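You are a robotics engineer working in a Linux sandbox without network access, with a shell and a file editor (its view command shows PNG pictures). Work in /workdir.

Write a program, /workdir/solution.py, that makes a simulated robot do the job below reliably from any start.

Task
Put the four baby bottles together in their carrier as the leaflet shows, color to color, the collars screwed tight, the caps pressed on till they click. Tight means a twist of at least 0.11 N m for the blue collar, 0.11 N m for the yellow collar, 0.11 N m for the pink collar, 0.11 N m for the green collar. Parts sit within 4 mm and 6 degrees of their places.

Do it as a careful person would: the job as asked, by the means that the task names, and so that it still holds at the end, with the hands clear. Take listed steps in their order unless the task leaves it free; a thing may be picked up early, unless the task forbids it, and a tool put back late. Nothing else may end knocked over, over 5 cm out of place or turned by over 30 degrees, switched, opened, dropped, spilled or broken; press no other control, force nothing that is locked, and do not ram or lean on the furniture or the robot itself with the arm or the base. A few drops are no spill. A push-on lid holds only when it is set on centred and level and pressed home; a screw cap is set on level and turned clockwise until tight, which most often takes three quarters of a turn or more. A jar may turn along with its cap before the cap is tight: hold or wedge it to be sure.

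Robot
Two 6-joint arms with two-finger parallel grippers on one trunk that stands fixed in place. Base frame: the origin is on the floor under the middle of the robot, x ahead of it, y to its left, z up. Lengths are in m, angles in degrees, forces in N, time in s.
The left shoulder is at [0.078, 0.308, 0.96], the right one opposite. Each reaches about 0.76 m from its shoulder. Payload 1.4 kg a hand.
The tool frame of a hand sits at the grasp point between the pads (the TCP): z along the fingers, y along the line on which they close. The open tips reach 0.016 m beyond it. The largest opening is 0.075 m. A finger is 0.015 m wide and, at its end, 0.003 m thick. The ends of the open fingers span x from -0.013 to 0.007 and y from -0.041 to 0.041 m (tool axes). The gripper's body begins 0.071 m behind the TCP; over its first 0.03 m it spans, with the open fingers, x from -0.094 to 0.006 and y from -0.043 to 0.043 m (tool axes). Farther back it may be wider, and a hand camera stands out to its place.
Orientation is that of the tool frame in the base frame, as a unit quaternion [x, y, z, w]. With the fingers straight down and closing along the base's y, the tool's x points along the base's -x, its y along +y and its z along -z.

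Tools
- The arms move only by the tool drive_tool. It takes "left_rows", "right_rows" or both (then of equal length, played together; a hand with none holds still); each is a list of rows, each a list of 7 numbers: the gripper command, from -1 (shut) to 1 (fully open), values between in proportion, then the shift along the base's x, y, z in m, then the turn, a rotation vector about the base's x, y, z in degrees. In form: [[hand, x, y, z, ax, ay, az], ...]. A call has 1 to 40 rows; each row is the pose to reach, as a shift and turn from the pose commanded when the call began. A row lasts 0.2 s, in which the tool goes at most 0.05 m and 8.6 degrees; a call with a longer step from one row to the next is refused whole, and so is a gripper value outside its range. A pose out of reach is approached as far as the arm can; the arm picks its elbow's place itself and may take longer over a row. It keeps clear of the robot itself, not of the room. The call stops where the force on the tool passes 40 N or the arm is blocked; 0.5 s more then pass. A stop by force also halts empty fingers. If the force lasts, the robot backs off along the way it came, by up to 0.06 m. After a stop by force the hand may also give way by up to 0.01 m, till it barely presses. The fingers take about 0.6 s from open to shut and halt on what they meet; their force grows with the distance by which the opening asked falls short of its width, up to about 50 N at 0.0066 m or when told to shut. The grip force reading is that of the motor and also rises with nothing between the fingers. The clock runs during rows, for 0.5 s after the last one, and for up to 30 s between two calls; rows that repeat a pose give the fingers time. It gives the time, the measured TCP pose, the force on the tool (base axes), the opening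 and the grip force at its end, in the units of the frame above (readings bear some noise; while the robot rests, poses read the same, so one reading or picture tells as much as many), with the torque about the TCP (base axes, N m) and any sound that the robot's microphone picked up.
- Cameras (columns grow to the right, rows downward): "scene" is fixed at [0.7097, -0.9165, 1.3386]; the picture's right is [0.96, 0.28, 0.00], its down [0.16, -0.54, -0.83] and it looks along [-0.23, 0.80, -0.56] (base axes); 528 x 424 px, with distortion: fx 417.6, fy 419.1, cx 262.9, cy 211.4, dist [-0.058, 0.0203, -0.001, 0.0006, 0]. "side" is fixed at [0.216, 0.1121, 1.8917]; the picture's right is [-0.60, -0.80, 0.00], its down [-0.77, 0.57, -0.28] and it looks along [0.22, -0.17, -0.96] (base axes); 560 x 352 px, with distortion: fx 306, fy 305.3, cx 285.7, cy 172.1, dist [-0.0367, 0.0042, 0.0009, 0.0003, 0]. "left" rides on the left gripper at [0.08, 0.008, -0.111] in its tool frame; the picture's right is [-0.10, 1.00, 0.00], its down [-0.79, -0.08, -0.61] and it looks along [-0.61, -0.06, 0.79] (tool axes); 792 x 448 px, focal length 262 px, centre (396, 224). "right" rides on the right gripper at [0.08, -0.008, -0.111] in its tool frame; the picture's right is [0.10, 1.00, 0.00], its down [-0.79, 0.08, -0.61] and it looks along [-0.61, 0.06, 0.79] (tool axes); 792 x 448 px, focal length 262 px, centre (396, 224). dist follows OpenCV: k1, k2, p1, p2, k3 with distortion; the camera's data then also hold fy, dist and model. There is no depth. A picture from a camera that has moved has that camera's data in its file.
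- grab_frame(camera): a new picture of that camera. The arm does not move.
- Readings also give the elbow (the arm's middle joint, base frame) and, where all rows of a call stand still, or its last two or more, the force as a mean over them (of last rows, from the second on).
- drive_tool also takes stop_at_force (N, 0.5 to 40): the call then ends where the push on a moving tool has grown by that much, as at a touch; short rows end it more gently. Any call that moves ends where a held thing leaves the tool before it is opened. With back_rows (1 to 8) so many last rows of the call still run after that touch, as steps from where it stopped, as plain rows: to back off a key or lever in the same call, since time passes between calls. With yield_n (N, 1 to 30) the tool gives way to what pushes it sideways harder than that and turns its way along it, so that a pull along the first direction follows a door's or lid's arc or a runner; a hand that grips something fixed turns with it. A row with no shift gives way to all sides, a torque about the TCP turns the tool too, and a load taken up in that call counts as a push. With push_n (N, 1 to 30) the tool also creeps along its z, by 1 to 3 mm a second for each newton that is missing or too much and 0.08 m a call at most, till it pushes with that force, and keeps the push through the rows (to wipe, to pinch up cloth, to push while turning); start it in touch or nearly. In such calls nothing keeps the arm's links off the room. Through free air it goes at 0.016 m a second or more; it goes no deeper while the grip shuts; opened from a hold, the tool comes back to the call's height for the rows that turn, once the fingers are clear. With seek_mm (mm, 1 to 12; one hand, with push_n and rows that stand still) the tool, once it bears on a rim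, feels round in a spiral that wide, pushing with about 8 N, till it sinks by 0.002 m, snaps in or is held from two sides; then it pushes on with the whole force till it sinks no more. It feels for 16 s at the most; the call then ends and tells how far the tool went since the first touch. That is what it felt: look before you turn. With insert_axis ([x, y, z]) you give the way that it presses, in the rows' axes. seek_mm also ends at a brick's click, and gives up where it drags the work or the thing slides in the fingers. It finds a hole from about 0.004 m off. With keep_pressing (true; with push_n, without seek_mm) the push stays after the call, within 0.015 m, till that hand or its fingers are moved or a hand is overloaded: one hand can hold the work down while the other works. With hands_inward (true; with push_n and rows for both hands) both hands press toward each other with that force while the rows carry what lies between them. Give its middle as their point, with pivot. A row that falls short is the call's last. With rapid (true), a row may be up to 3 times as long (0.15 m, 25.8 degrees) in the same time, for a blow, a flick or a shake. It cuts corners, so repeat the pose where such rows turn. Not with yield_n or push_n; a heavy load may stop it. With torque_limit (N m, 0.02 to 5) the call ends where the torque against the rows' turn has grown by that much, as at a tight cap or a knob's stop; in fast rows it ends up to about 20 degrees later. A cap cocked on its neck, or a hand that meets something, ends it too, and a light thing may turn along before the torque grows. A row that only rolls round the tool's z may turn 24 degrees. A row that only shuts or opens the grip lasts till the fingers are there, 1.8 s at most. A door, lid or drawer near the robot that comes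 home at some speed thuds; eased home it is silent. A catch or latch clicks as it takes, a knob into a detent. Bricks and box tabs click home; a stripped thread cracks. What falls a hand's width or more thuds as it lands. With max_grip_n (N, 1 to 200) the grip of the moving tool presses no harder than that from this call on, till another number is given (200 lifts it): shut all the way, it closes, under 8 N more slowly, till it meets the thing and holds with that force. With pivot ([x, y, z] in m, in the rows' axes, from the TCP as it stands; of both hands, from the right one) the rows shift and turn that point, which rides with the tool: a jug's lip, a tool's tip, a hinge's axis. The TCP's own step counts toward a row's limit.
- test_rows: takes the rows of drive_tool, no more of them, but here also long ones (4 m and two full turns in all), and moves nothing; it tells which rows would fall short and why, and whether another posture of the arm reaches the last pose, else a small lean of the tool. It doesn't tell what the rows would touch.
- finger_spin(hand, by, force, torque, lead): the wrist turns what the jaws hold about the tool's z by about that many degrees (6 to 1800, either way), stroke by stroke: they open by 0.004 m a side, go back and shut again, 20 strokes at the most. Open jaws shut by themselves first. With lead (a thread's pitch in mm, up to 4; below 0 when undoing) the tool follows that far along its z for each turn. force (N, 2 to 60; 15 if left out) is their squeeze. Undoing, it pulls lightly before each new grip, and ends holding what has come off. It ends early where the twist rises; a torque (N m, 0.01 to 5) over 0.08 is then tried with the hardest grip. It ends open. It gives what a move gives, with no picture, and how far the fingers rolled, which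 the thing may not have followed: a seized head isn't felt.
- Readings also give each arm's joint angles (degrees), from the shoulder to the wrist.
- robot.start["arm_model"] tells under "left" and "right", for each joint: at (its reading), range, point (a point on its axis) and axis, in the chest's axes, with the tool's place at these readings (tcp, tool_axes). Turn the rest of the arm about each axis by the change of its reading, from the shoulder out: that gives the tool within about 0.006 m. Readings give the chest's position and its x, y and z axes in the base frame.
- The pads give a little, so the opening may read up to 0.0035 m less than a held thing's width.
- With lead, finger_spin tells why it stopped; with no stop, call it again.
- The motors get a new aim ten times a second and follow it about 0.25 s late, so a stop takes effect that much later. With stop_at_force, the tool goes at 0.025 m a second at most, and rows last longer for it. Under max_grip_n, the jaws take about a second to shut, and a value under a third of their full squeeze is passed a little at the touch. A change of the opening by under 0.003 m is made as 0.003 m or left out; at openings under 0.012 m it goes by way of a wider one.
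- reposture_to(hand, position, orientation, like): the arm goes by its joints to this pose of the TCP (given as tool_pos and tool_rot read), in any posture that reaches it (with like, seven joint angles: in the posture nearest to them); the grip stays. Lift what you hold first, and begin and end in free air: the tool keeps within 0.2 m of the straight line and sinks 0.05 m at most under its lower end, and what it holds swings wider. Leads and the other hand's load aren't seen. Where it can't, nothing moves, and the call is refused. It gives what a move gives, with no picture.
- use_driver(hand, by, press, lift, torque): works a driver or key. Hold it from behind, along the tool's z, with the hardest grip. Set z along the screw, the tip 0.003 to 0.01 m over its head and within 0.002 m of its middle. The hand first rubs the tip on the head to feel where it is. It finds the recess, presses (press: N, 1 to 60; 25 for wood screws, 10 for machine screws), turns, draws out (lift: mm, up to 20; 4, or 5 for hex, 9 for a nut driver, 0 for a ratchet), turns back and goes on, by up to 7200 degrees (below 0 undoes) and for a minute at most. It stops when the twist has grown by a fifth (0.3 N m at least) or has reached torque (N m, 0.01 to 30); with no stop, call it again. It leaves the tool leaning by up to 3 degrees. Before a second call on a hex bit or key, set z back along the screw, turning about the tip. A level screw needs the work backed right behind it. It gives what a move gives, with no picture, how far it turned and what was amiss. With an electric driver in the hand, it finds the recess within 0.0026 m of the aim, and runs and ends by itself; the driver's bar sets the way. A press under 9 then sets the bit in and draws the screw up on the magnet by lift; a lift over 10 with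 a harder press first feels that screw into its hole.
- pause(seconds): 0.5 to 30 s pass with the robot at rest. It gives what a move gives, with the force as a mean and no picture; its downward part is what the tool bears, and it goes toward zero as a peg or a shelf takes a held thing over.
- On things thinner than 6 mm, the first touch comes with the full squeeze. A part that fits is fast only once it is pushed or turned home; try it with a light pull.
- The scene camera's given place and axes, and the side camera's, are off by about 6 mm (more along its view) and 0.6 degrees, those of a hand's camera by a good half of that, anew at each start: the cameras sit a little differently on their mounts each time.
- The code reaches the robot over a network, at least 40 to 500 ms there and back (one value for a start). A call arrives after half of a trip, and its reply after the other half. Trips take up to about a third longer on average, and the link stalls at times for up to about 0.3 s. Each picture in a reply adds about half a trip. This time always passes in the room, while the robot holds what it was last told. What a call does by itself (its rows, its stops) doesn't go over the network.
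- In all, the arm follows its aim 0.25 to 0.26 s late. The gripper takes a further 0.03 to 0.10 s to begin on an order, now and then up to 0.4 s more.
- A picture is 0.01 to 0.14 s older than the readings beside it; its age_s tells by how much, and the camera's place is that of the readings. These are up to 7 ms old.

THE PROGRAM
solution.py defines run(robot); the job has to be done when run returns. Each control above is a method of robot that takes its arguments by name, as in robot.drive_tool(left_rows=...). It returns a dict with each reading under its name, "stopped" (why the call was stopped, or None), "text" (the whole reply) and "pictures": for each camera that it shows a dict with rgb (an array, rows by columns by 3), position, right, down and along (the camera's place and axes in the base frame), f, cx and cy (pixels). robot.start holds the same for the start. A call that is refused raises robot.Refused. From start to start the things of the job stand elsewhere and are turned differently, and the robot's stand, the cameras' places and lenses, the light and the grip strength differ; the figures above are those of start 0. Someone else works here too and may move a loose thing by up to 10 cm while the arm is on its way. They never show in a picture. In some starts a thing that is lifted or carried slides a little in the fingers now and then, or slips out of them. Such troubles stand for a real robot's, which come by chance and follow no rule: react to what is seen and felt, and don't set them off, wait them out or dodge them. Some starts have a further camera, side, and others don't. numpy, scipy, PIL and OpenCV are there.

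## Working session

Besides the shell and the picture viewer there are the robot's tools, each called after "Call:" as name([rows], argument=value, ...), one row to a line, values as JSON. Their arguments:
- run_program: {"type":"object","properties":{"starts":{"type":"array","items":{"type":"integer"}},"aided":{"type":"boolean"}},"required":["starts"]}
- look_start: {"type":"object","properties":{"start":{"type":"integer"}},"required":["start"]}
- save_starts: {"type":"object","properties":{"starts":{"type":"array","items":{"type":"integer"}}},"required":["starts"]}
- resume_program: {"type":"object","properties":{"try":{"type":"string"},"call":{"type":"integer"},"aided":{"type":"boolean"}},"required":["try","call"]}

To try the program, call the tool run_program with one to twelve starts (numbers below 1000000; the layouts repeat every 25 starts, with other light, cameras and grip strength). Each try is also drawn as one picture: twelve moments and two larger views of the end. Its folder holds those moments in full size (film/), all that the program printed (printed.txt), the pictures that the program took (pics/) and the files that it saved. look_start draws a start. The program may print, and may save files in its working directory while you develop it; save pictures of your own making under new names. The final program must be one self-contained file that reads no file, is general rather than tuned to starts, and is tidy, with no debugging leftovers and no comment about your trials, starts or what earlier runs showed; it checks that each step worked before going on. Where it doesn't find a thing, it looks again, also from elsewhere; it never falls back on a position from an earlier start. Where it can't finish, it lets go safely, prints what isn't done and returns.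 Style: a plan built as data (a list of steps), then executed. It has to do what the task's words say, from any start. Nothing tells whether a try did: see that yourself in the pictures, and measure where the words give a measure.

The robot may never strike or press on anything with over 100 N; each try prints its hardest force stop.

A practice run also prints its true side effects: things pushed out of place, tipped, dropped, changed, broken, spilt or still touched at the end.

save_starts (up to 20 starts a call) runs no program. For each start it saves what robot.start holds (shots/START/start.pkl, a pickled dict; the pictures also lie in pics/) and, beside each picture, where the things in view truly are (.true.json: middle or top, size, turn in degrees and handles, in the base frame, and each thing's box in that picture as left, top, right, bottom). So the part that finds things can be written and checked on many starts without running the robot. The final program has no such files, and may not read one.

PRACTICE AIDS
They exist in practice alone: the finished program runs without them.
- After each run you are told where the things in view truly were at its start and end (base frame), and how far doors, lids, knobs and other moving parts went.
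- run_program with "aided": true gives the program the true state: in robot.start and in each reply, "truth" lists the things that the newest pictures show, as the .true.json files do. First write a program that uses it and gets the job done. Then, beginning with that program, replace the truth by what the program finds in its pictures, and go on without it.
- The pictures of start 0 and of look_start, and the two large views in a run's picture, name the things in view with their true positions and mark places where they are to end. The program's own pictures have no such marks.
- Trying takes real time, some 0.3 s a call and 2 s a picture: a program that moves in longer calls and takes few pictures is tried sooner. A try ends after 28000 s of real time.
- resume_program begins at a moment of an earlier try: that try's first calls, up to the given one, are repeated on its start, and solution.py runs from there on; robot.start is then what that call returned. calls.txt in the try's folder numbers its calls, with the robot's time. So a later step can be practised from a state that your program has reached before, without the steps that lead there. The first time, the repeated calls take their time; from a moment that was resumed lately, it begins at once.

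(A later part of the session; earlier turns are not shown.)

```bash
cd /workdir && cat src/a_base.py src/b_arm.py
```

```text
"""Assemble four baby bottles in their carrier with two arms and their hand cameras."""

from dataclasses import dataclass, field
from functools import cache
from itertools import combinations, islice, product
from operator import attrgetter, itemgetter

import cv2
import numpy as np
from scipy.cluster.hierarchy import DisjointSet
from scipy.linalg import block_diag
from scipy.ndimage import gaussian_filter
from scipy.spatial import ConvexHull, KDTree
from scipy.spatial.transform import Rotation

cv2.setNumThreads(1)

MM = 0.001
DEG = np.pi / 180
UP = np.array([0.0, 0.0, 1.0])


class Failed(Exception):
    """A step did not work."""


# ---------------------------------------------------------------- poses (4 x 4, batched)

def unit(v):
    v = np.asarray(v, float)
    return v / np.maximum(np.linalg.norm(v, axis=-1, keepdims=True), 1e-12)


def shift(x=0.0, y=0.0, z=0.0):
    x, y, z = np.broadcast_arrays(x, y, z)
    pose = np.tile(np.eye(4), x.shape + (1, 1))
    pose[..., 0, 3], pose[..., 1, 3], pose[..., 2, 3] = x, y, z
    return pose


def turn(axis, angle):
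    """Rotation about the coordinate axis 0, 1 or 2."""
    angle = np.asarray(angle, float)
    pose = np.tile(np.eye(4), angle.shape + (1, 1))
    i, j = (axis + 1) % 3, (axis + 2) % 3
    pose[..., i, i] = pose[..., j, j] = np.cos(angle)
    pose[..., j, i] = np.sin(angle)
    pose[..., i, j] = -np.sin(angle)
    return pose


def pose_of(position, rotvec=(0.0, 0.0, 0.0)):
    pose = np.eye(4)
    pose[:3, :3] = Rotation.from_rotvec(rotvec).as_matrix()
    pose[:3, 3] = position
    return pose


def invert(pose):
    out = np.array(pose)
    out[..., :3, :3] = np.swapaxes(pose[..., :3, :3], -1, -2)
    out[..., :3, 3] = -np.einsum("...ij,...j->...i", out[..., :3, :3], pose[..., :3, 3])
    return out


def apply(pose, points):
    return points @ np.swapaxes(pose[..., :3, :3], -1, -2) + (
        pose[:3, 3] if pose.ndim == 2 else pose[..., None, :3, 3])


def rotvec_of(matrix):
    return Rotation.from_matrix(matrix[..., :3, :3]).as_rotvec()


def nudged(pose, move=(0.0, 0.0, 0.0), rotvec=(0.0, 0.0, 0.0)):
    """The pose shifted, and turned about its own origin, in base axes."""
    out = pose.copy()
    out[:3, :3] = Rotation.from_rotvec(rotvec).as_matrix() @ pose[:3, :3]
    out[:3, 3] += move
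    return out


def angle_between(a, b):
    return float(np.arccos(np.clip(unit(a) @ unit(b), -1, 1)))


def skew(v):
    return np.cross(np.eye(3), v[..., None, :])


def tool_pose(position, yaw, pitch=0.0, roll=0.0):
    """Fingers down, then leaning by pitch toward the heading yaw, then rolled (degrees)."""
    return shift(*position) @ turn(2, yaw * DEG) @ turn(1, np.pi - pitch * DEG) @ turn(2, roll * DEG)


# ---------------------------------------------------------------- arm kinematics

JOINT_AXES = (2, 1, 1, 1, 0, 2)
LINKS = np.array([[0.02, 0, 0], [0, 0, 0.264], [-0.06, 0, 0.245], [0, 0, 0.074], [0, 0, 0],
                  [0.044, 0, 0.1663]])
JOINT_LOW = np.array([-148, -88, 2, -88, -88, -118]) * DEG
JOINT_HIGH = np.array([148, 118, 175, 88, 88, 118]) * DEG
LINK_MASS = (0.0, 1.2, 1.0, 0.45, 0.35, 0.7)
JOINT_FLEX = np.array([0, 0.053, 0.118, 0.278, 0.68, 0.1]) * DEG
JOINT_PLAY = np.array([0, 0.195, 0, 0.062, 0.025, 0.054]) * DEG
JOINT_LASH = np.array([0.116, 0.047, 0.066, 0.056, 0.05, 0.03]) * DEG


def chain(root, q):
    """Frames of the six joints and of the tool, shape (..., 7, 4, 4)."""
    pose, frames = root, []
    for j, axis in enumerate(JOINT_AXES):
        pose = pose @ turn(axis, q[..., j])
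        frames.append(pose)
        pose = pose @ shift(*LINKS[j])
    return np.stack(frames + [pose], axis=-3)


def forward(root, q):
    return chain(root, q)[..., 6, :, :]


def joint_lines(root, q):
    """Points and directions of the joint axes."""
    frames = chain(root, q)
    axes = np.stack([frames[..., j, :3, axis] for j, axis in enumerate(JOINT_AXES)], axis=-2)
    return frames[..., :6, :3, 3], axes


def inverse(root, pose):
    """Joint angles for tool poses, and how far they stay inside their ranges (< 0: no solution)."""
    pose = invert(root) @ pose
    wrist = pose[..., :3, 3] - pose[..., :3, :3] @ LINKS[5]
    q0 = np.arctan2(wrist[..., 1], wrist[..., 0])
    rest = turn(2, -q0) @ pose
    pitch = (np.arctan2(rest[..., 0, 2], rest[..., 2, 2]) + np.pi / 4) % (2 * np.pi) - np.pi / 4
    out = np.hypot(wrist[..., 0], wrist[..., 1]) - LINKS[0, 0] - LINKS[3, 2] * np.sin(pitch)
    up = wrist[..., 2] - LINKS[3, 2] * np.cos(pitch)
    upper, lower = np.linalg.norm(LINKS[1]), np.linalg.norm(LINKS[2])
    cosine = (out ** 2 + up ** 2 - upper ** 2 - lower ** 2) / (2 * upper * lower)
    bend = np.arccos(np.clip(cosine, -1, 1))
    q1 = np.arctan2(out, up) - np.arctan2(lower * np.sin(bend), upper + lower * np.cos(bend))
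    q2 = bend + np.arctan2(-LINKS[2, 0], LINKS[2, 2])
    q = np.stack([q0, q1, q2, pitch - q1 - q2, np.arcsin(np.clip(-rest[..., 1, 2], -1, 1)),
                  np.arctan2(rest[..., 1, 0], rest[..., 1, 1])], axis=-1)
    room = np.minimum(q - JOINT_LOW, JOINT_HIGH - q).min(-1)
    return q, np.minimum(room, np.where(cosine > 1, 1 - cosine, bend / 4))


def gravity_sag(root, q):
    """How far the joints give under the arm's own weight, unseen by the motors."""
    frames = chain(root, q)
    points, axes = joint_lines(root, q)
    middles = (frames[..., :6, :3, 3] + frames[..., 1:, :3, 3]) / 2
    torque = np.zeros(q.shape)
    for link, mass in enumerate(LINK_MASS):
        moment = np.cross(middles[..., link:link + 1, :] - points, -9.81 * mass * UP)
        torque += (moment * axes).sum(-1) * (np.arange(6) <= link)
    return JOINT_FLEX * torque + JOINT_PLAY * np.tanh(torque / 0.03)


# ---------------------------------------------------------------- one arm with its camera

FULL_OPEN = 0.075
CAMERA_PLACE = np.array([0.08045, 0.0079, -0.11075])
FOOT_LEAN = -0.83 * DEG
FRICTION_LAG = np.array([0.28, 0.65, 0.6, 0.38, 0.36, 0.38]) * DEG


@dataclass
class View:
    """A hand camera's picture, with the joint angles (less their offsets) and the camera's pose."""
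    arm: "Arm"
    rgb: np.ndarray
    focal: float
    centre: np.ndarray
    angles: np.ndarray
    opening: float
    pose: np.ndarray = None
    cache: dict = field(default_factory=dict)

    def project(self, points):
        local = apply(invert(self.pose), points)
        return local[..., :2] / np.maximum(local[..., 2:], 1e-3) * self.focal + self.centre

    def rays(self, pixels):
        flat = (pixels - self.centre) / self.focal
        return unit(np.concatenate([flat, np.ones_like(flat[..., :1])], -1) @ self.pose[:3, :3].T)

    @property
    def eye(self):
        return self.pose[:3, 3]

    @property
    def tool(self):
        return self.pose @ invert(self.arm.mount)


def camera_pose(picture):
    axes = np.array([picture["right"], picture["down"], picture["along"]]).T
    return pose_of(picture["position"], rotvec_of(axes))


class Arm:
    """Moves an arm through true joint angles, making up for offsets, sag and friction."""

    def __init__(self, robot, name):
        self.robot, self.name = robot, name
        self.side = 1 if name == "left" else -1
        model = robot.start["arm_model"][name]
        chest = np.round(robot.start["chest position"], 3)
        self.nominal_root = pose_of(chest + [*model["point"][0][:2], model["point"][1][2]])
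        self.middle = np.array([0.42, 0.3 * self.side, 0.85])
        reading = inverse(self.nominal_root, tool_pose(self.middle, 0))[0]
        self.middle_angles = reading + gravity_sag(self.nominal_root, reading)
        self.grip, self.load, self.hold = 1.0, None, None
        self.note(robot.start)
        self.command = self.reading.copy()
        tool = pose_of(robot.start[name + "_tool_pos"], rotvec_of(np.array(model["tool_axes"]).T))
        camera = camera_pose(robot.start["pictures"][name])
        self.nominal_mount = invert(tool) @ camera
        self.nominal_mount[:3, 3] = CAMERA_PLACE * [1, self.side, 1]
        self.camera_slip = (tool @ self.nominal_mount)[:3, 3] - camera[:3, 3]
        self.set_errors(np.zeros(18))
        self.lag = np.stack([np.zeros(6), FRICTION_LAG], 1)
        self.lag_spread = np.tile(np.diag([0.3 * DEG, 0.12 * DEG]) ** 2, (6, 1, 1))

    def set_errors(self, errors):
        """Joint offsets, shift and turn of the camera, shift and turn of the arm's foot.

        In the middle of the workspace the tool's position reads right but for the foot's shift."""
        self.offset = errors[:6].copy()
        self.mount = self.nominal_mount @ pose_of(errors[6:9], errors[9:12])
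        root = nudged(self.nominal_root, rotvec=errors[15:] + [0, FOOT_LEAN, 0])
        miss = self.middle - forward(root, self.middle_angles + self.offset)[:3, 3]
        self.root = nudged(root, miss + errors[12:15])

    def note(self, reply):
        """Take over the readings of a reply."""
        angles = np.delete(reply[self.name + "_joint angles"], 2) - np.array([0, 0, 0, 0, 90, 0])
        coarse = angles * DEG * [-self.side, 1, 1, 1, -self.side, -self.side]
        pose = forward(self.nominal_root, coarse)
        pose[:3, 3] = reply[self.name + "_tool_pos"]
        fine = inverse(self.nominal_root, pose)[0]
        self.reading = fine if np.abs(fine - coarse).max() < 0.3 * DEG else coarse
        self.opening = reply[self.name + "_gripper_width"]
        self.force = np.array(reply[self.name + "_ft_force"])
        self.reply = reply

    @property
    def q(self):
        """The true joint angles."""
        return (self.reading + self.offset + gravity_sag(self.root, self.reading)
                - JOINT_LASH * self.friction_state())

    @property
    def pose(self):
        return forward(self.root, self.q)

    def solve(self, pose):
        """True joint angles for tool poses, and the room that their readings leave."""
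        q, room = inverse(self.root, pose)
        reading = q - self.offset
        limits = np.minimum(reading - JOINT_LOW, JOINT_HIGH - reading).min(-1) - 1.5 * DEG
        return q, np.minimum(room, limits)

    def camera_at(self, angles):
        return forward(self.root, angles + self.offset) @ self.mount

    def look(self):
        picture = self.robot.grab_frame(camera=self.name)["pictures"][self.name]
        tool = nudged(camera_pose(picture), self.camera_slip) @ invert(self.nominal_mount)
        reading = inverse(self.nominal_root, tool)[0]
        if np.abs(reading - self.reading).max() < 3 * DEG:
            self.reading = reading
        centre = np.array([picture["cx"], picture["cy"]]) - 0.5
        return View(self, np.asarray(picture["rgb"]), picture["f"], centre, self.q - self.offset,
                    self.opening, self.pose @ self.mount)

    def send(self, commands, grips=None, **options):
        """Play commanded joint angles as rows."""
        grips = np.broadcast_to(self.grip if grips is None else grips, len(commands))
        commands = np.clip(commands, JOINT_LOW + 0.8 * DEG, JOINT_HIGH - 0.8 * DEG)
        poses = forward(self.nominal_root, commands)
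        first = 0
        while first < len(poses):
            base = forward(self.nominal_root, self.command)
            part = poses[first:first + 40]
            turns = rotvec_of(part @ invert(base))
            wide = np.flatnonzero(np.linalg.norm(turns, axis=1) > 165 * DEG)
            count = wide[0] if len(wide) else len(part)
            rows = np.c_[grips[first:first + count], part[:count, :3, 3] - base[:3, 3],
                         turns[:count] / DEG]
            self.note(self.robot.drive_tool(**{self.name + "_rows": rows.tolist()}, **options))
            first += count
            self.command, self.grip = np.array(commands[first - 1]), float(rows[-1, 0])
            if self.reply["stopped"] or "out of reach" in self.reply["text"]:
                self.lose_command()
                return False
        return True

    def lose_command(self):
        """After a call that set its own aim, the command lies about where the arm rests."""
        self.command = self.reading + self.lag[:, 0]
        self.lag_spread[:, 0, 0] += (0.5 * DEG) ** 2

    def friction_state(self):
        """Where each command lies in its joint's dead band, from -1 to 1."""
        return np.clip((self.command - self.reading - self.lag[:, 0]) / self.lag[:, 1], -1, 1)

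    def paced(self, path, speed):
        """Sample a joint path row by row, easing in and out."""
        path = np.asarray(path)
        fine = np.concatenate([np.linspace(a, b, 12, endpoint=False)
                               for a, b in zip(path[:-1], path[1:])] + [path[-1:]])
        poses = forward(self.root, fine)
        metres = np.linalg.norm(np.diff(poses[:, :3, 3], axis=0), axis=1)
        radians = np.linalg.norm(rotvec_of(poses[1:] @ invert(poses[:-1])), axis=1)
        joints = np.abs(np.diff(fine, axis=0)).max(1)
        rows = np.max([metres / 0.04, radians / (6.8 * DEG), joints / (11 * DEG)], 0) / speed
        along = np.r_[0, np.cumsum(rows + 1e-9)]
        count = int(np.ceil(along[-1] + 1.0))
        weights = np.minimum(1, 0.4 * np.minimum(np.arange(count) + 1.5, count - np.arange(count)))
        while along[-1] > weights.sum():
            weights = np.insert(weights, len(weights) // 2, 1.0)
        marks = np.cumsum(weights) / weights.sum() * along[-1]
        return np.stack([np.interp(marks, along, fine[:, j]) for j in range(6)], 1)

    def follow(self, path, speed=1.0, grip=None, learn=True, hold=1):
        """Go through true joint angles; each command leads its joint by the friction's lag."""
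        wanted = self.paced([self.q, *path], speed)
        wanted = wanted - self.offset - gravity_sag(self.root, wanted)
        state, commands = self.friction_state(), []
        before = self.reading - JOINT_LASH * state
        run = np.zeros(6)
        for angles in wanted:
            step = angles - before
            state = np.clip(state + step / (0.08 * DEG), -1, 1)
            run = np.where(run * step >= 0, run + step, step)
            commands.append(angles + self.lag[:, 0] + (self.lag[:, 1] + JOINT_LASH) * state)
            before = angles
        done = self.send(self.spaced(commands + commands[-1:] * hold), grip)
        if done and learn:
            self.learn_lag(np.where(np.abs(run) > 0.4 * DEG, state, 0),
                           np.abs(wanted[-1] - wanted[0]).max())
        return done

    def spaced(self, commands):
        """Split steps that are too long for one row."""
        out, before = [], self.command
        for command in commands:
            a, b = forward(self.root, np.array([before, command]))
            parts = max(np.linalg.norm(b[:3, 3] - a[:3, 3]) / 0.049,
                        np.linalg.norm(rotvec_of(b @ invert(a))) / (8.4 * DEG))
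            parts = 1 if parts <= 1 else int(np.ceil(parts * 1.2))
            out += list(np.linspace(before, command, parts + 1)[1:])
            before = command
        return out

    def learn_lag(self, direction, travel):
        """Kalman update of each joint's bias and friction from where it came to rest."""
        seen = self.command - self.reading
        for j in range(6):
            self.lag_spread[j] += np.diag([0.12 * DEG, 0.04 * DEG]) ** 2 * min(2, 0.15 + 3 * travel)
            h = np.array([1.0, direction[j]])
            miss = seen[j] - self.lag[j] @ h
            if abs(direction[j]) == 1 and abs(miss) < 2.5 * DEG:
                gain = self.lag_spread[j] @ h / (h @ self.lag_spread[j] @ h + (0.06 * DEG) ** 2)
                self.lag[j] += gain * miss
                self.lag_spread[j] -= np.outer(gain, h @ self.lag_spread[j])
        self.lag[:, 1] = np.clip(self.lag[:, 1], 0.4 * FRICTION_LAG, 2.2 * FRICTION_LAG)

    def line(self, goal, start=None):
        """Joint path of a straight move of the tool."""
        start = self.pose if start is None else start
        move, spin = goal[:3, 3] - start[:3, 3], rotvec_of(goal @ invert(start))
        count = int(max(np.linalg.norm(move) / 0.015, np.linalg.norm(spin) / (5 * DEG))) + 1
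        poses = np.array([nudged(start, move * t, spin * t) for t in np.arange(1, count + 1) / count])
        path, room = self.solve(poses)
        if room[-1] < 0 or room.min() < -1.5 * DEG:
            raise Failed("a straight move leaves the arm's reach")
        return list(path)

    def slide(self, goal, speed=0.5, **options):
        return self.follow(self.line(goal), speed, **options)

    def settle(self, goal, tolerance=0.7 * MM, tries=4, onward=None):
        """Come to rest on a pose: joints that are off take a short run-up to break their friction."""
        target = self.solve(goal)[0]
        points, axes = joint_lines(self.root, target)
        levers = np.linalg.norm(np.cross(axes, goal[:3, 3] - points), axis=1) + 0.03
        heading = np.zeros(6) if onward is None else self.solve(onward)[0] - target
        for _ in range(tries):
            miss = target - self.q
            error = (goal[:3, 3] - self.pose[:3, 3]) * [1, 1, 0.5]
            if np.linalg.norm(error) < tolerance and np.abs(miss).max() < 0.6 * DEG:
                break
            off = np.abs(miss) * levers > 0.35 * tolerance
            way = np.sign(np.where(np.abs(heading) > 0.3 * DEG, heading, miss))
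            run_up = np.where(off & (miss * way < 0.6 * DEG), target - way * 0.6 * DEG, self.q)
            final = np.where(off, target, self.q)
            self.rows_through([run_up, (run_up + 3 * final) / 4, final], np.where(off, way, 0))
        return goal[:3, 3] - self.pose[:3, 3]

    def rows_through(self, path, way):
        """One row for each set of angles; the joints with a way end moving that way."""
        wanted = np.array(path) - self.offset - gravity_sag(self.root, np.array(path))
        first = np.where(np.abs(wanted[0] - self.reading) > 0.02 * DEG,
                         np.sign(wanted[0] - self.reading), way)
        commands = [np.where(way == 0, self.command, angles + self.lag[:, 0] + self.lag[:, 1] * lead)
                    for angles, lead in zip(wanted, [first] + [way] * len(path))]
        if self.send(self.spaced(commands[:1] + commands + commands[-1:])):
            self.learn_lag(way, 0.0)
```

```bash
cd /workdir && cat src/c_calib.py src/d_shapes.py
```

```text
# ---------------------------------------------------------------- self-calibration from the survey

ARM_PRIOR = np.r_[np.array([0.4, 0.4, 0.6, 3, 1.5, 2]) * DEG,
                  np.repeat([3.2 * MM, 0.25 * DEG, 1 * MM, 0.25 * DEG], 3)]
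VIEW_PRIOR = np.repeat([0.2 * MM, 0.05 * DEG], 3)


def keypoints(view):
    """Pixels, descriptors and pixel noise of features, found in a stereographic projection."""
    def to_pixels(points):
        flat = (points - [460, 324]) / 420
        widening = 1 / np.maximum(1 - (flat ** 2).sum(-1, keepdims=True) / 4, 0.05)
        return flat * widening * view.focal + view.centre

    lookup = to_pixels(np.stack(np.meshgrid(np.arange(920), np.arange(648)), -1)).astype(np.float32)
    grey = cv2.remap(cv2.cvtColor(view.rgb, cv2.COLOR_RGB2GRAY), lookup, None, cv2.INTER_CUBIC,
                     borderMode=cv2.BORDER_REPLICATE)
    free = cv2.remap(1 - own_hand_mask(view, margin=14), lookup, None, cv2.INTER_NEAREST)
    sift = cv2.SIFT_create(1800, contrastThreshold=0.01, enable_precise_upscale=True)
    points, words = sift.detectAndCompute(grey, cv2.erode(free, np.ones((5, 5))))
    if len(points) < 2:
        return np.zeros((2, 2)), np.zeros((2, 128), np.float32), np.ones(2)
    return (to_pixels(np.array([p.pt for p in points])), np.sqrt(words / words.sum(1, keepdims=True)),
            np.array([np.hypot(0.4, 0.06 * p.size) for p in points]))


def matching(view_a, keys_a, view_b, keys_b):
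    """Index pairs of features that look alike and agree on one motion between the views."""
    alike = keys_a[1] @ keys_b[1].T
    a, b = np.arange(len(alike)), alike.argmax(1)
    best, mutual = alike[a, b], alike.argmax(0)[b] == a
    alike[a, b] = 0
    keep = mutual & (1 - best < 0.6 * (1 - alike.max(1)))
    a, b = a[keep], b[keep]
    across = unit(np.cross(view_a.rays(keys_a[0][a]), view_b.eye - view_a.eye))
    keep = np.abs((across * view_b.rays(keys_b[0][b])).sum(1)) < 0.3
    a, b = a[keep], b[keep]
    if len(a) < 14:
        return []
    inliers = cv2.findEssentialMat((keys_a[0][a] - view_a.centre) / view_a.focal,
                                   (keys_b[0][b] - view_b.centre) / view_b.focal,
                                   np.eye(3), cv2.RANSAC, 0.99, 1.0 / view_a.focal)[1]
    if inliers is None or inliers.sum() < 12:
        return []
    return zip(a[inliers[:, 0] > 0], b[inliers[:, 0] > 0])


def nearest_point(eyes, rays):
    """The point nearest to a bundle of rays."""
    across = np.eye(3) - rays[:, :, None] * rays[:, None, :]
    return np.linalg.solve(across.sum(0) + 1e-9 * np.eye(3), np.einsum("nij,nj->i", across, eyes))


def feature_tracks(views):
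    """Scene points, and their sightings as rows of view, point, column, row and noise."""
    keys = [keypoints(view) for view in views]
    groups = DisjointSet()
    for i, j in combinations(range(len(views)), 2):
        for a, b in matching(views[i], keys[i], views[j], keys[j]):
            groups.add((i, a))
            groups.add((j, b))
            groups.merge((i, a), (j, b))
    points, sightings = [], []
    for track in map(sorted, groups.subsets()):
        eyes = np.array([views[i].eye for i, _ in track])
        rays = np.array([views[i].rays(keys[i][0][k]) for i, k in track])
        if len(dict(track)) < len(track) or (rays @ rays.T).min() > np.cos(8 * DEG):
            continue
        point = nearest_point(eyes, rays)
        if ((point - eyes) * rays).sum(1).min() > 0.08 and point[0] > 0.15 and point @ point < 6:
            sightings += [(i, len(points), *keys[i][0][k], keys[i][2][k]) for i, k in track]
            points.append(point)
    if len(points) < 100:
        raise Failed("the survey shows too little to calibrate the arms")
    return np.array(points), np.array(sightings)


def pose_sensitivity(view):
    """Shift and turn of a camera for each of its arm's errors (see Arm.set_errors)."""
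    arm = view.arm
    points, axes = joint_lines(arm.root, view.angles + arm.offset)
    middle_points, middle_axes = joint_lines(arm.root, arm.middle_angles + arm.offset)
    moves = np.cross(axes, view.eye - points) - np.cross(middle_axes, arm.middle - middle_points)
    foot = np.eye(6)
    foot[:3, 3:] = -skew(view.eye - arm.middle)
    return np.c_[np.c_[moves, axes].T, np.kron(np.eye(2), view.pose[:3, :3]), foot]


def pixel_sensitivity(poses, points):
    """Points in the picture plane, and their change with a shift of the points."""
    local = np.einsum("...ji,...j->...i", poses[..., :3, :3], points - poses[..., :3, 3])
    depth = np.maximum(local[..., 2:], 0.01)
    flat = local[..., :2] / depth
    slopes = np.concatenate([np.broadcast_to(np.eye(2), flat.shape + (2,)), -flat[..., None]], -1)
    return flat, slopes / depth[..., None] @ np.swapaxes(poses[..., :3, :3], -1, -2)


def calibrate(arms, views):
    """Bundle adjustment for the arms' joint offsets, camera mounts and feet; returns the scene points."""
    points, sightings = feature_tracks(views)
    seen_in, seen = sightings[:, 0].astype(int), sightings[:, 1].astype(int)
    focal = np.array([view.focal for view in views])[seen_in, None]
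    target = (sightings[:, 2:4] - np.array([view.centre for view in views])[seen_in]) / focal
    count, shared = len(views), 18 * len(arms)
    prior = np.r_[np.tile(ARM_PRIOR, len(arms)), np.tile(VIEW_PRIOR, count)] ** -2.0
    values = np.zeros(len(prior))
    for step in range(45):
        basis = np.c_[np.zeros((6 * count, shared)), np.eye(6 * count)]
        for i, view in enumerate(views):
            first = 18 * arms.index(view.arm)
            basis[6 * i:6 * i + 6, first:first + 18] = pose_sensitivity(view)
        poses = np.array([view.pose for view in views])[seen_in]
        flat, by_point = pixel_sensitivity(poses, points[seen])
        miss = (flat - target) * focal / sightings[:, 4:]
        size = np.linalg.norm(miss, axis=1, keepdims=True)
        weight = 1 / np.sqrt(1 + (size / max(1.0, 30 * 0.8 ** step)) ** 2)
        miss, by_point = miss * weight, by_point * (weight * focal / sightings[:, 4:])[..., None]
        by_pose = np.concatenate([-by_point, by_point @ skew(points[seen] - poses[:, :3, 3])], 2)
        point_block = np.tile(np.eye(3), (len(points), 1, 1))
        point_pull, pose_pull = np.zeros((len(points), 3)), np.zeros((count, 6))
        pose_block, mixed = np.zeros((count, 6, 6)), np.zeros((len(points), count, 6, 3))
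        np.add.at(point_block, seen, by_point.transpose(0, 2, 1) @ by_point)
        np.add.at(pose_block, seen_in, by_pose.transpose(0, 2, 1) @ by_pose)
        np.add.at(point_pull, seen, np.einsum("nki,nk->ni", by_point, miss))
        np.add.at(pose_pull, seen_in, np.einsum("nki,nk->ni", by_pose, miss))
        mixed[seen, seen_in] = by_pose.transpose(0, 2, 1) @ by_point
        mixed, spread = mixed.reshape(len(points), -1, 3), np.linalg.inv(point_block)
        carried = mixed @ spread
        normal = block_diag(*pose_block) - np.tensordot(carried, mixed, ([0, 2], [0, 2]))
        pull = pose_pull.ravel() - np.einsum("nij,nj->i", carried, point_pull)
        DEBUG.update(S=normal, g=pull, B=basis, v0=values.copy())
        normal = basis.T @ normal @ basis + np.diag(prior)
        change = -np.linalg.solve(normal, basis.T @ pull + prior * values)
        points -= np.einsum("nij,nj->ni", spread, point_pull + (basis @ change) @ mixed)
        values += change
        for arm, own in zip(arms, values[:shared].reshape(-1, 18)):
            arm.set_errors(own)
        for view, own in zip(views, values[shared:].reshape(-1, 6)):
            view.pose = nudged(view.arm.camera_at(view.angles), own[:3], own[3:])
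    DEBUG.update(values=values, cov=np.linalg.inv(normal), size=size[:, 0], seen_in=seen_in, seen=seen)
    if np.median(size) > 1.5:
        raise Failed("the arms' calibration does not fit the survey")
    return points[np.bincount(seen, size[:, 0] < 1.5, len(points)) >= 3]


# ---------------------------------------------------------------- solid shapes

class Lathe:
    """A body of revolution about z. Its section runs from the bottom over the outside to the top,
    as rows of radius, height (mm) and whether that ring shows as an edge."""

    CELL = 0.5 * MM
    RIM = 0.065

    def __init__(self, section):
        section = np.array(section, float)
        self.corners, self.shows = section[:, :2] * MM, section[:, 2] > 0
        self.radius, self.height = self.corners.max(0)
        self.middle = np.array([0, 0, self.height / 2])
        self.reach = np.hypot(self.radius, self.height / 2)
        steps = np.roll(self.corners, -1, 0) - self.corners
        self.normals = unit(steps[:, ::-1] * [1, -1])
        counts = np.ceil(np.linalg.norm(steps, axis=1) / (3 * MM)).astype(int)
        counts[(self.corners[:, 0] == 0) & (steps[:, 0] == 0)] = 0
        self.face = np.repeat(np.arange(len(steps)), counts)
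        share = np.concatenate([(np.arange(n) + 0.5) / max(n, 1) for n in counts])
        self.skin = self.corners[self.face] + share[:, None] * steps[self.face]
        grid = np.stack(np.meshgrid(np.arange(0, self.radius + self.RIM, self.CELL),
                                    np.arange(-self.RIM, self.height + self.RIM, self.CELL),
                                    indexing="ij"), -1)
        offsets, steps = grid[:, :, None] - self.corners[counts > 0], steps[counts > 0]
        along = np.clip((offsets * steps).sum(-1) / (steps ** 2).sum(-1), 0, 1)
        self.field = np.linalg.norm(offsets - along[..., None] * steps, axis=-1).min(-1)
        inside = np.zeros(self.field.shape, np.uint8)
        polygon = (self.corners + [0, self.RIM])[:, ::-1] / self.CELL
        cv2.fillPoly(inside, [np.round(16 * polygon).astype(np.int32)], 1, shift=4)
        self.field[inside > 0] *= -1

    def distance(self, points):
        i = np.hypot(points[..., 0], points[..., 1]) / self.CELL + 0.5
        j = (points[..., 2] + self.RIM) / self.CELL + 0.5
        rows, columns = self.field.shape
        return self.field[np.minimum(i, rows - 1).astype(int), np.clip(j, 0, columns - 1).astype(int)]

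    @staticmethod
    def spun(section, angle):
        """Points of the section, turned about the axis."""
        return np.stack(np.broadcast_arrays(section[..., 0] * np.cos(angle),
                                            section[..., 0] * np.sin(angle), section[..., 1]), -1)

    @cache
    def surface(self, spacing):
        """Points spread over the surface, and their normals."""
        points, normals = [], []
        for k in range(0, len(self.skin), max(1, round(spacing / (3 * MM)))):
            angles = np.linspace(0, 2 * np.pi, int(6.3 * self.skin[k, 0] / spacing) + 2, endpoint=False) + k
            points.append(self.spun(self.skin[k], angles))
            normals.append(self.spun(self.normals[self.face[k]], angles))
        return np.concatenate(points), np.concatenate(normals)

    def contour(self, eye):
        """Points and directions of the edges and outlines that face an eye."""
        angle = np.linspace(0, 2 * np.pi, 40, endpoint=False)[:, None]
        rings = self.spun(self.corners, angle)
        facing = [((eye - rings) * self.spun(normals, angle)).sum(-1) > 0
                  for normals in (self.normals, np.roll(self.normals, 1, 0))]
        shown = (facing[0] != facing[1]) | (facing[0] & self.shows)
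        shown &= (self.corners[:, 0] > 10 * MM) | (np.arange(40)[:, None] % 2 == 0)
        rings = rings[shown & (self.corners[:, 0] > 0)]
        points, directions = [rings], [unit(np.cross(UP, rings))]
        normals = self.normals[self.face]
        cosine = ((self.skin - [0, eye[2]]) * normals).sum(1) / (
            normals[:, 0] * np.hypot(eye[0], eye[1]) + 1e-12)
        limb = np.abs(cosine) < 1
        for side in (-1, 1):
            angle = np.arctan2(eye[1], eye[0]) + side * np.arccos(cosine[limb])
            points.append(self.spun(self.skin[limb], angle))
            directions.append(self.spun(normals[limb, ::-1] * [-1, 1], angle))
        return np.concatenate(points), np.concatenate(directions)


class Tray:
    """A rectangular plate (mm) with a row of like bodies standing on it."""

    def __init__(self, size, body=None, places=()):
        self.half = np.array(size) * MM / 2
        self.body, self.places = body, np.reshape(places, (-1, 3)) * MM
        self.middle = self.half * UP
        self.reach = np.linalg.norm(self.half)
        corners = np.array([[-1, -1, 2], [1, -1, 2], [1, 1, 2], [-1, 1, 2]]) * self.half
        steps = np.roll(corners, -1, 0) - corners
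        counts = (np.linalg.norm(steps, axis=1) / (6 * MM)).astype(int)
        self.rim = np.concatenate([corner + step * (np.arange(n)[:, None] + 0.5) / n
                                   for corner, step, n in zip(corners, steps, counts)])
        self.along = np.repeat(unit(steps), counts, 0)

    def distance(self, points):
        beyond = np.abs(points - self.middle) - self.half
        out = np.linalg.norm(np.maximum(beyond, 0), axis=-1) + np.minimum(beyond.max(-1), 0)
        for place in self.places:
            out = np.minimum(out, self.body.distance(points - place))
        return out

    @cache
    def surface(self, spacing):
        x, y = (np.linspace(-h, h, int(2 * h / spacing) + 2) for h in self.half[:2] - 2 * MM)
        top = np.stack(np.meshgrid(x, y, 2 * self.half[2]), -1).reshape(-1, 3)
        points, normals = [top, self.rim], [np.tile(UP, (len(top), 1)), np.cross(self.along, UP)]
        for place in self.places:
            more = self.body.surface(min(spacing, 7 * MM))
            points.append(more[0] + place)
            normals.append(more[1])
        return np.concatenate(points), np.concatenate(normals)

    def contour(self, eye):
        near = ((eye - self.rim) * np.cross(self.along, UP)).sum(1) > 0
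        points, directions = [self.rim, self.rim[near] * [1, 1, 0]], [self.along, self.along[near]]
        for place in self.places:
            more = self.body.contour(eye - place)
            points.append(more[0] + place)
            directions.append(more[1])
        return np.concatenate(points), np.concatenate(directions)


WELL = Lathe([(27.5, 0, 0), (31.7, 0, 0), (31.7, 17, 1), (31.7, 27, 1), (31.5, 30, 1), (28.5, 30, 1), (27.5, 27, 0)])
SHAPES = {
    "bottle": Lathe([(0, 0, 0), (24.3, 0, 0), (25.9, 1.4, 1), (26.4, 67.6, 1), (26.4, 86.2, 1), (25.7, 90.3, 0),
                     (23.3, 96.4, 0), (18.7, 103.1, 0), (18.5, 117.7, 1), (16.2, 117.7, 1), (16.1, 20, 0), (0, 20, 0)]),
    "tube": Lathe([(0, 0, 0), (3.8, 0, 1), (3.8, 68.3, 0), (8.8, 79.7, 0), (14.3, 91.7, 0), (14.2, 99.2, 0),
                   (18, 99.3, 1), (18.1, 101.6, 1), (9.8, 101.6, 0), (9.8, 111.8, 1), (8, 114, 1), (0, 114, 0)]),
    "nipple": Lathe([(0, 0, 0), (17.5, 0, 1), (17.8, 2.5, 1), (13.7, 2.6, 1), (13.8, 10.2, 0), (12.5, 17.2, 0),
                     (8.3, 23.5, 0), (5.3, 28.4, 0), (5.3, 37.6, 0), (3.4, 41, 0), (0, 42, 0)]),
    "collar": Lathe([(19.5, 0, 1), (24.4, 0, 1), (24.4, 12.2, 0), (21.4, 13.1, 0), (21.7, 17.1, 0), (21.2, 18.8, 1),
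                     (14.3, 18.8, 1), (14.3, 17, 0), (19.5, 17, 0)]),
    "cap": Lathe([(22, 0, 1), (23.8, 0, 1), (23, 20, 0), (21.4, 40, 0), (19.3, 45.4, 0), (17.8, 47.6, 1), (0, 50, 0),
                  (0, 44, 0), (17, 42, 0)]),
    "carrier": Tray((330, 90, 6), WELL, [(x, 0, 6) for x in (-123, -41, 41, 123)]),
    "board": Tray((320, 240, 9)),
    "leaflet": Tray((420, 300, 2)),
    "peg": Lathe([(0, 0, 0), (9, 0, 0), (9, 45, 1), (4.5, 45, 1), (4.5, 2, 0), (0, 2, 0)]),
}
PEG_PLACES = shift(np.array([-113, -38, 38, 113]) * MM, -74 * MM, 9 * MM)
PARTS = ("bottle", "tube", "nipple", "collar", "cap")


@dataclass(eq=False)
class Thing:
    """A part or a piece of the workplace, with its pose (origin at the middle of its foot)."""
    kind: str
    colour: str
    pose: np.ndarray = None
    worth: float = 0.0

    @property
    def shape(self):
        return SHAPES[self.kind]

    @property
    def middle(self):
        return apply(self.pose, self.shape.middle)

    @property
    def tilt(self):
        return angle_between(self.pose[:3, 2], UP)

    def __str__(self):
        return f"{self.colour} {self.kind}"


# ---------------------------------------------------------------- the hand (tool axes)

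def block(*levels):
    """Corners of a convex block, from levels of z, x from, x to, y from and y to (mm)."""
    return MM * np.array([(x, y, level[0]) for level in levels for x in level[1:3] for y in level[3:]])


FINGER = (block((16.5, -5.5, 6.3, 0, 2.5), (-12, -30, 6.3, 0, 8)),
          block((-12, -30, 6.3, 0, 8), (-38, -54, 6.3, 0, 19)),
          block((-38, -54, 6.3, 0, 19), (-52, -88, 6.3, 0, 24), (-70, -88, 6.3, 0, 24)))
PALM = (block((-62, -94, 6.3, -38, 38), (-88, -94, 6.3, -44, 44)),
        block((-88, -96, -14, -30, 30), (-195, -74, -14, -30, 30)))
LENS = (block((-106, 70, 101, -19, 19), (-136, 70, 101, -19, 19)),
        block((-119, -14, 70, -12, 12), (-127, -14, 70, -12, 12)))
BLOCK_PLANES = [np.unique(ConvexHull(corners).equations.round(6), axis=0) for corners in FINGER + PALM]


def hand_hides(view, points, margin=2 * MM):
    """Whether the hand lies between its own camera and the points."""
    eye, ends = view.arm.mount[:3, 3], apply(invert(view.tool), points)
    hidden = np.zeros(len(points), bool)
    for k, planes in enumerate(BLOCK_PLANES):
        for side in (-1, 1) if k < len(FINGER) else (1,):
            normals = planes[:, :3] * [1, side, 1]
            room = margin - planes[:, 3] + planes[:, 1] * view.opening / 2 * (k < len(FINGER))
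            room, rate = room - normals @ eye, (ends - eye) @ normals.T + 1e-12
            enter = np.where(rate < 0, room / rate, 0).max(1)
            hidden |= enter < np.where(rate > 0, room / rate, 1).min(1).clip(max=1)
    return hidden


def own_hand_mask(view, margin):
    """The pixels that the camera's own hand covers, and so many more around them."""
    mask = np.zeros(view.rgb.shape[:2], np.uint8)
    fingers = [(corners + [0, view.opening / 2, 0]) * [1, side, 1] for corners in FINGER for side in (-1, 1)]
    for corners in fingers + list(PALM):
        pixels = view.project(apply(view.tool, corners)).clip(-5000, 5000)
        cv2.fillConvexPoly(mask, cv2.convexHull(np.round(pixels).astype(np.int32)), 1)
    return cv2.dilate(mask, np.ones((2 * margin + 1, 2 * margin + 1), np.uint8))
```

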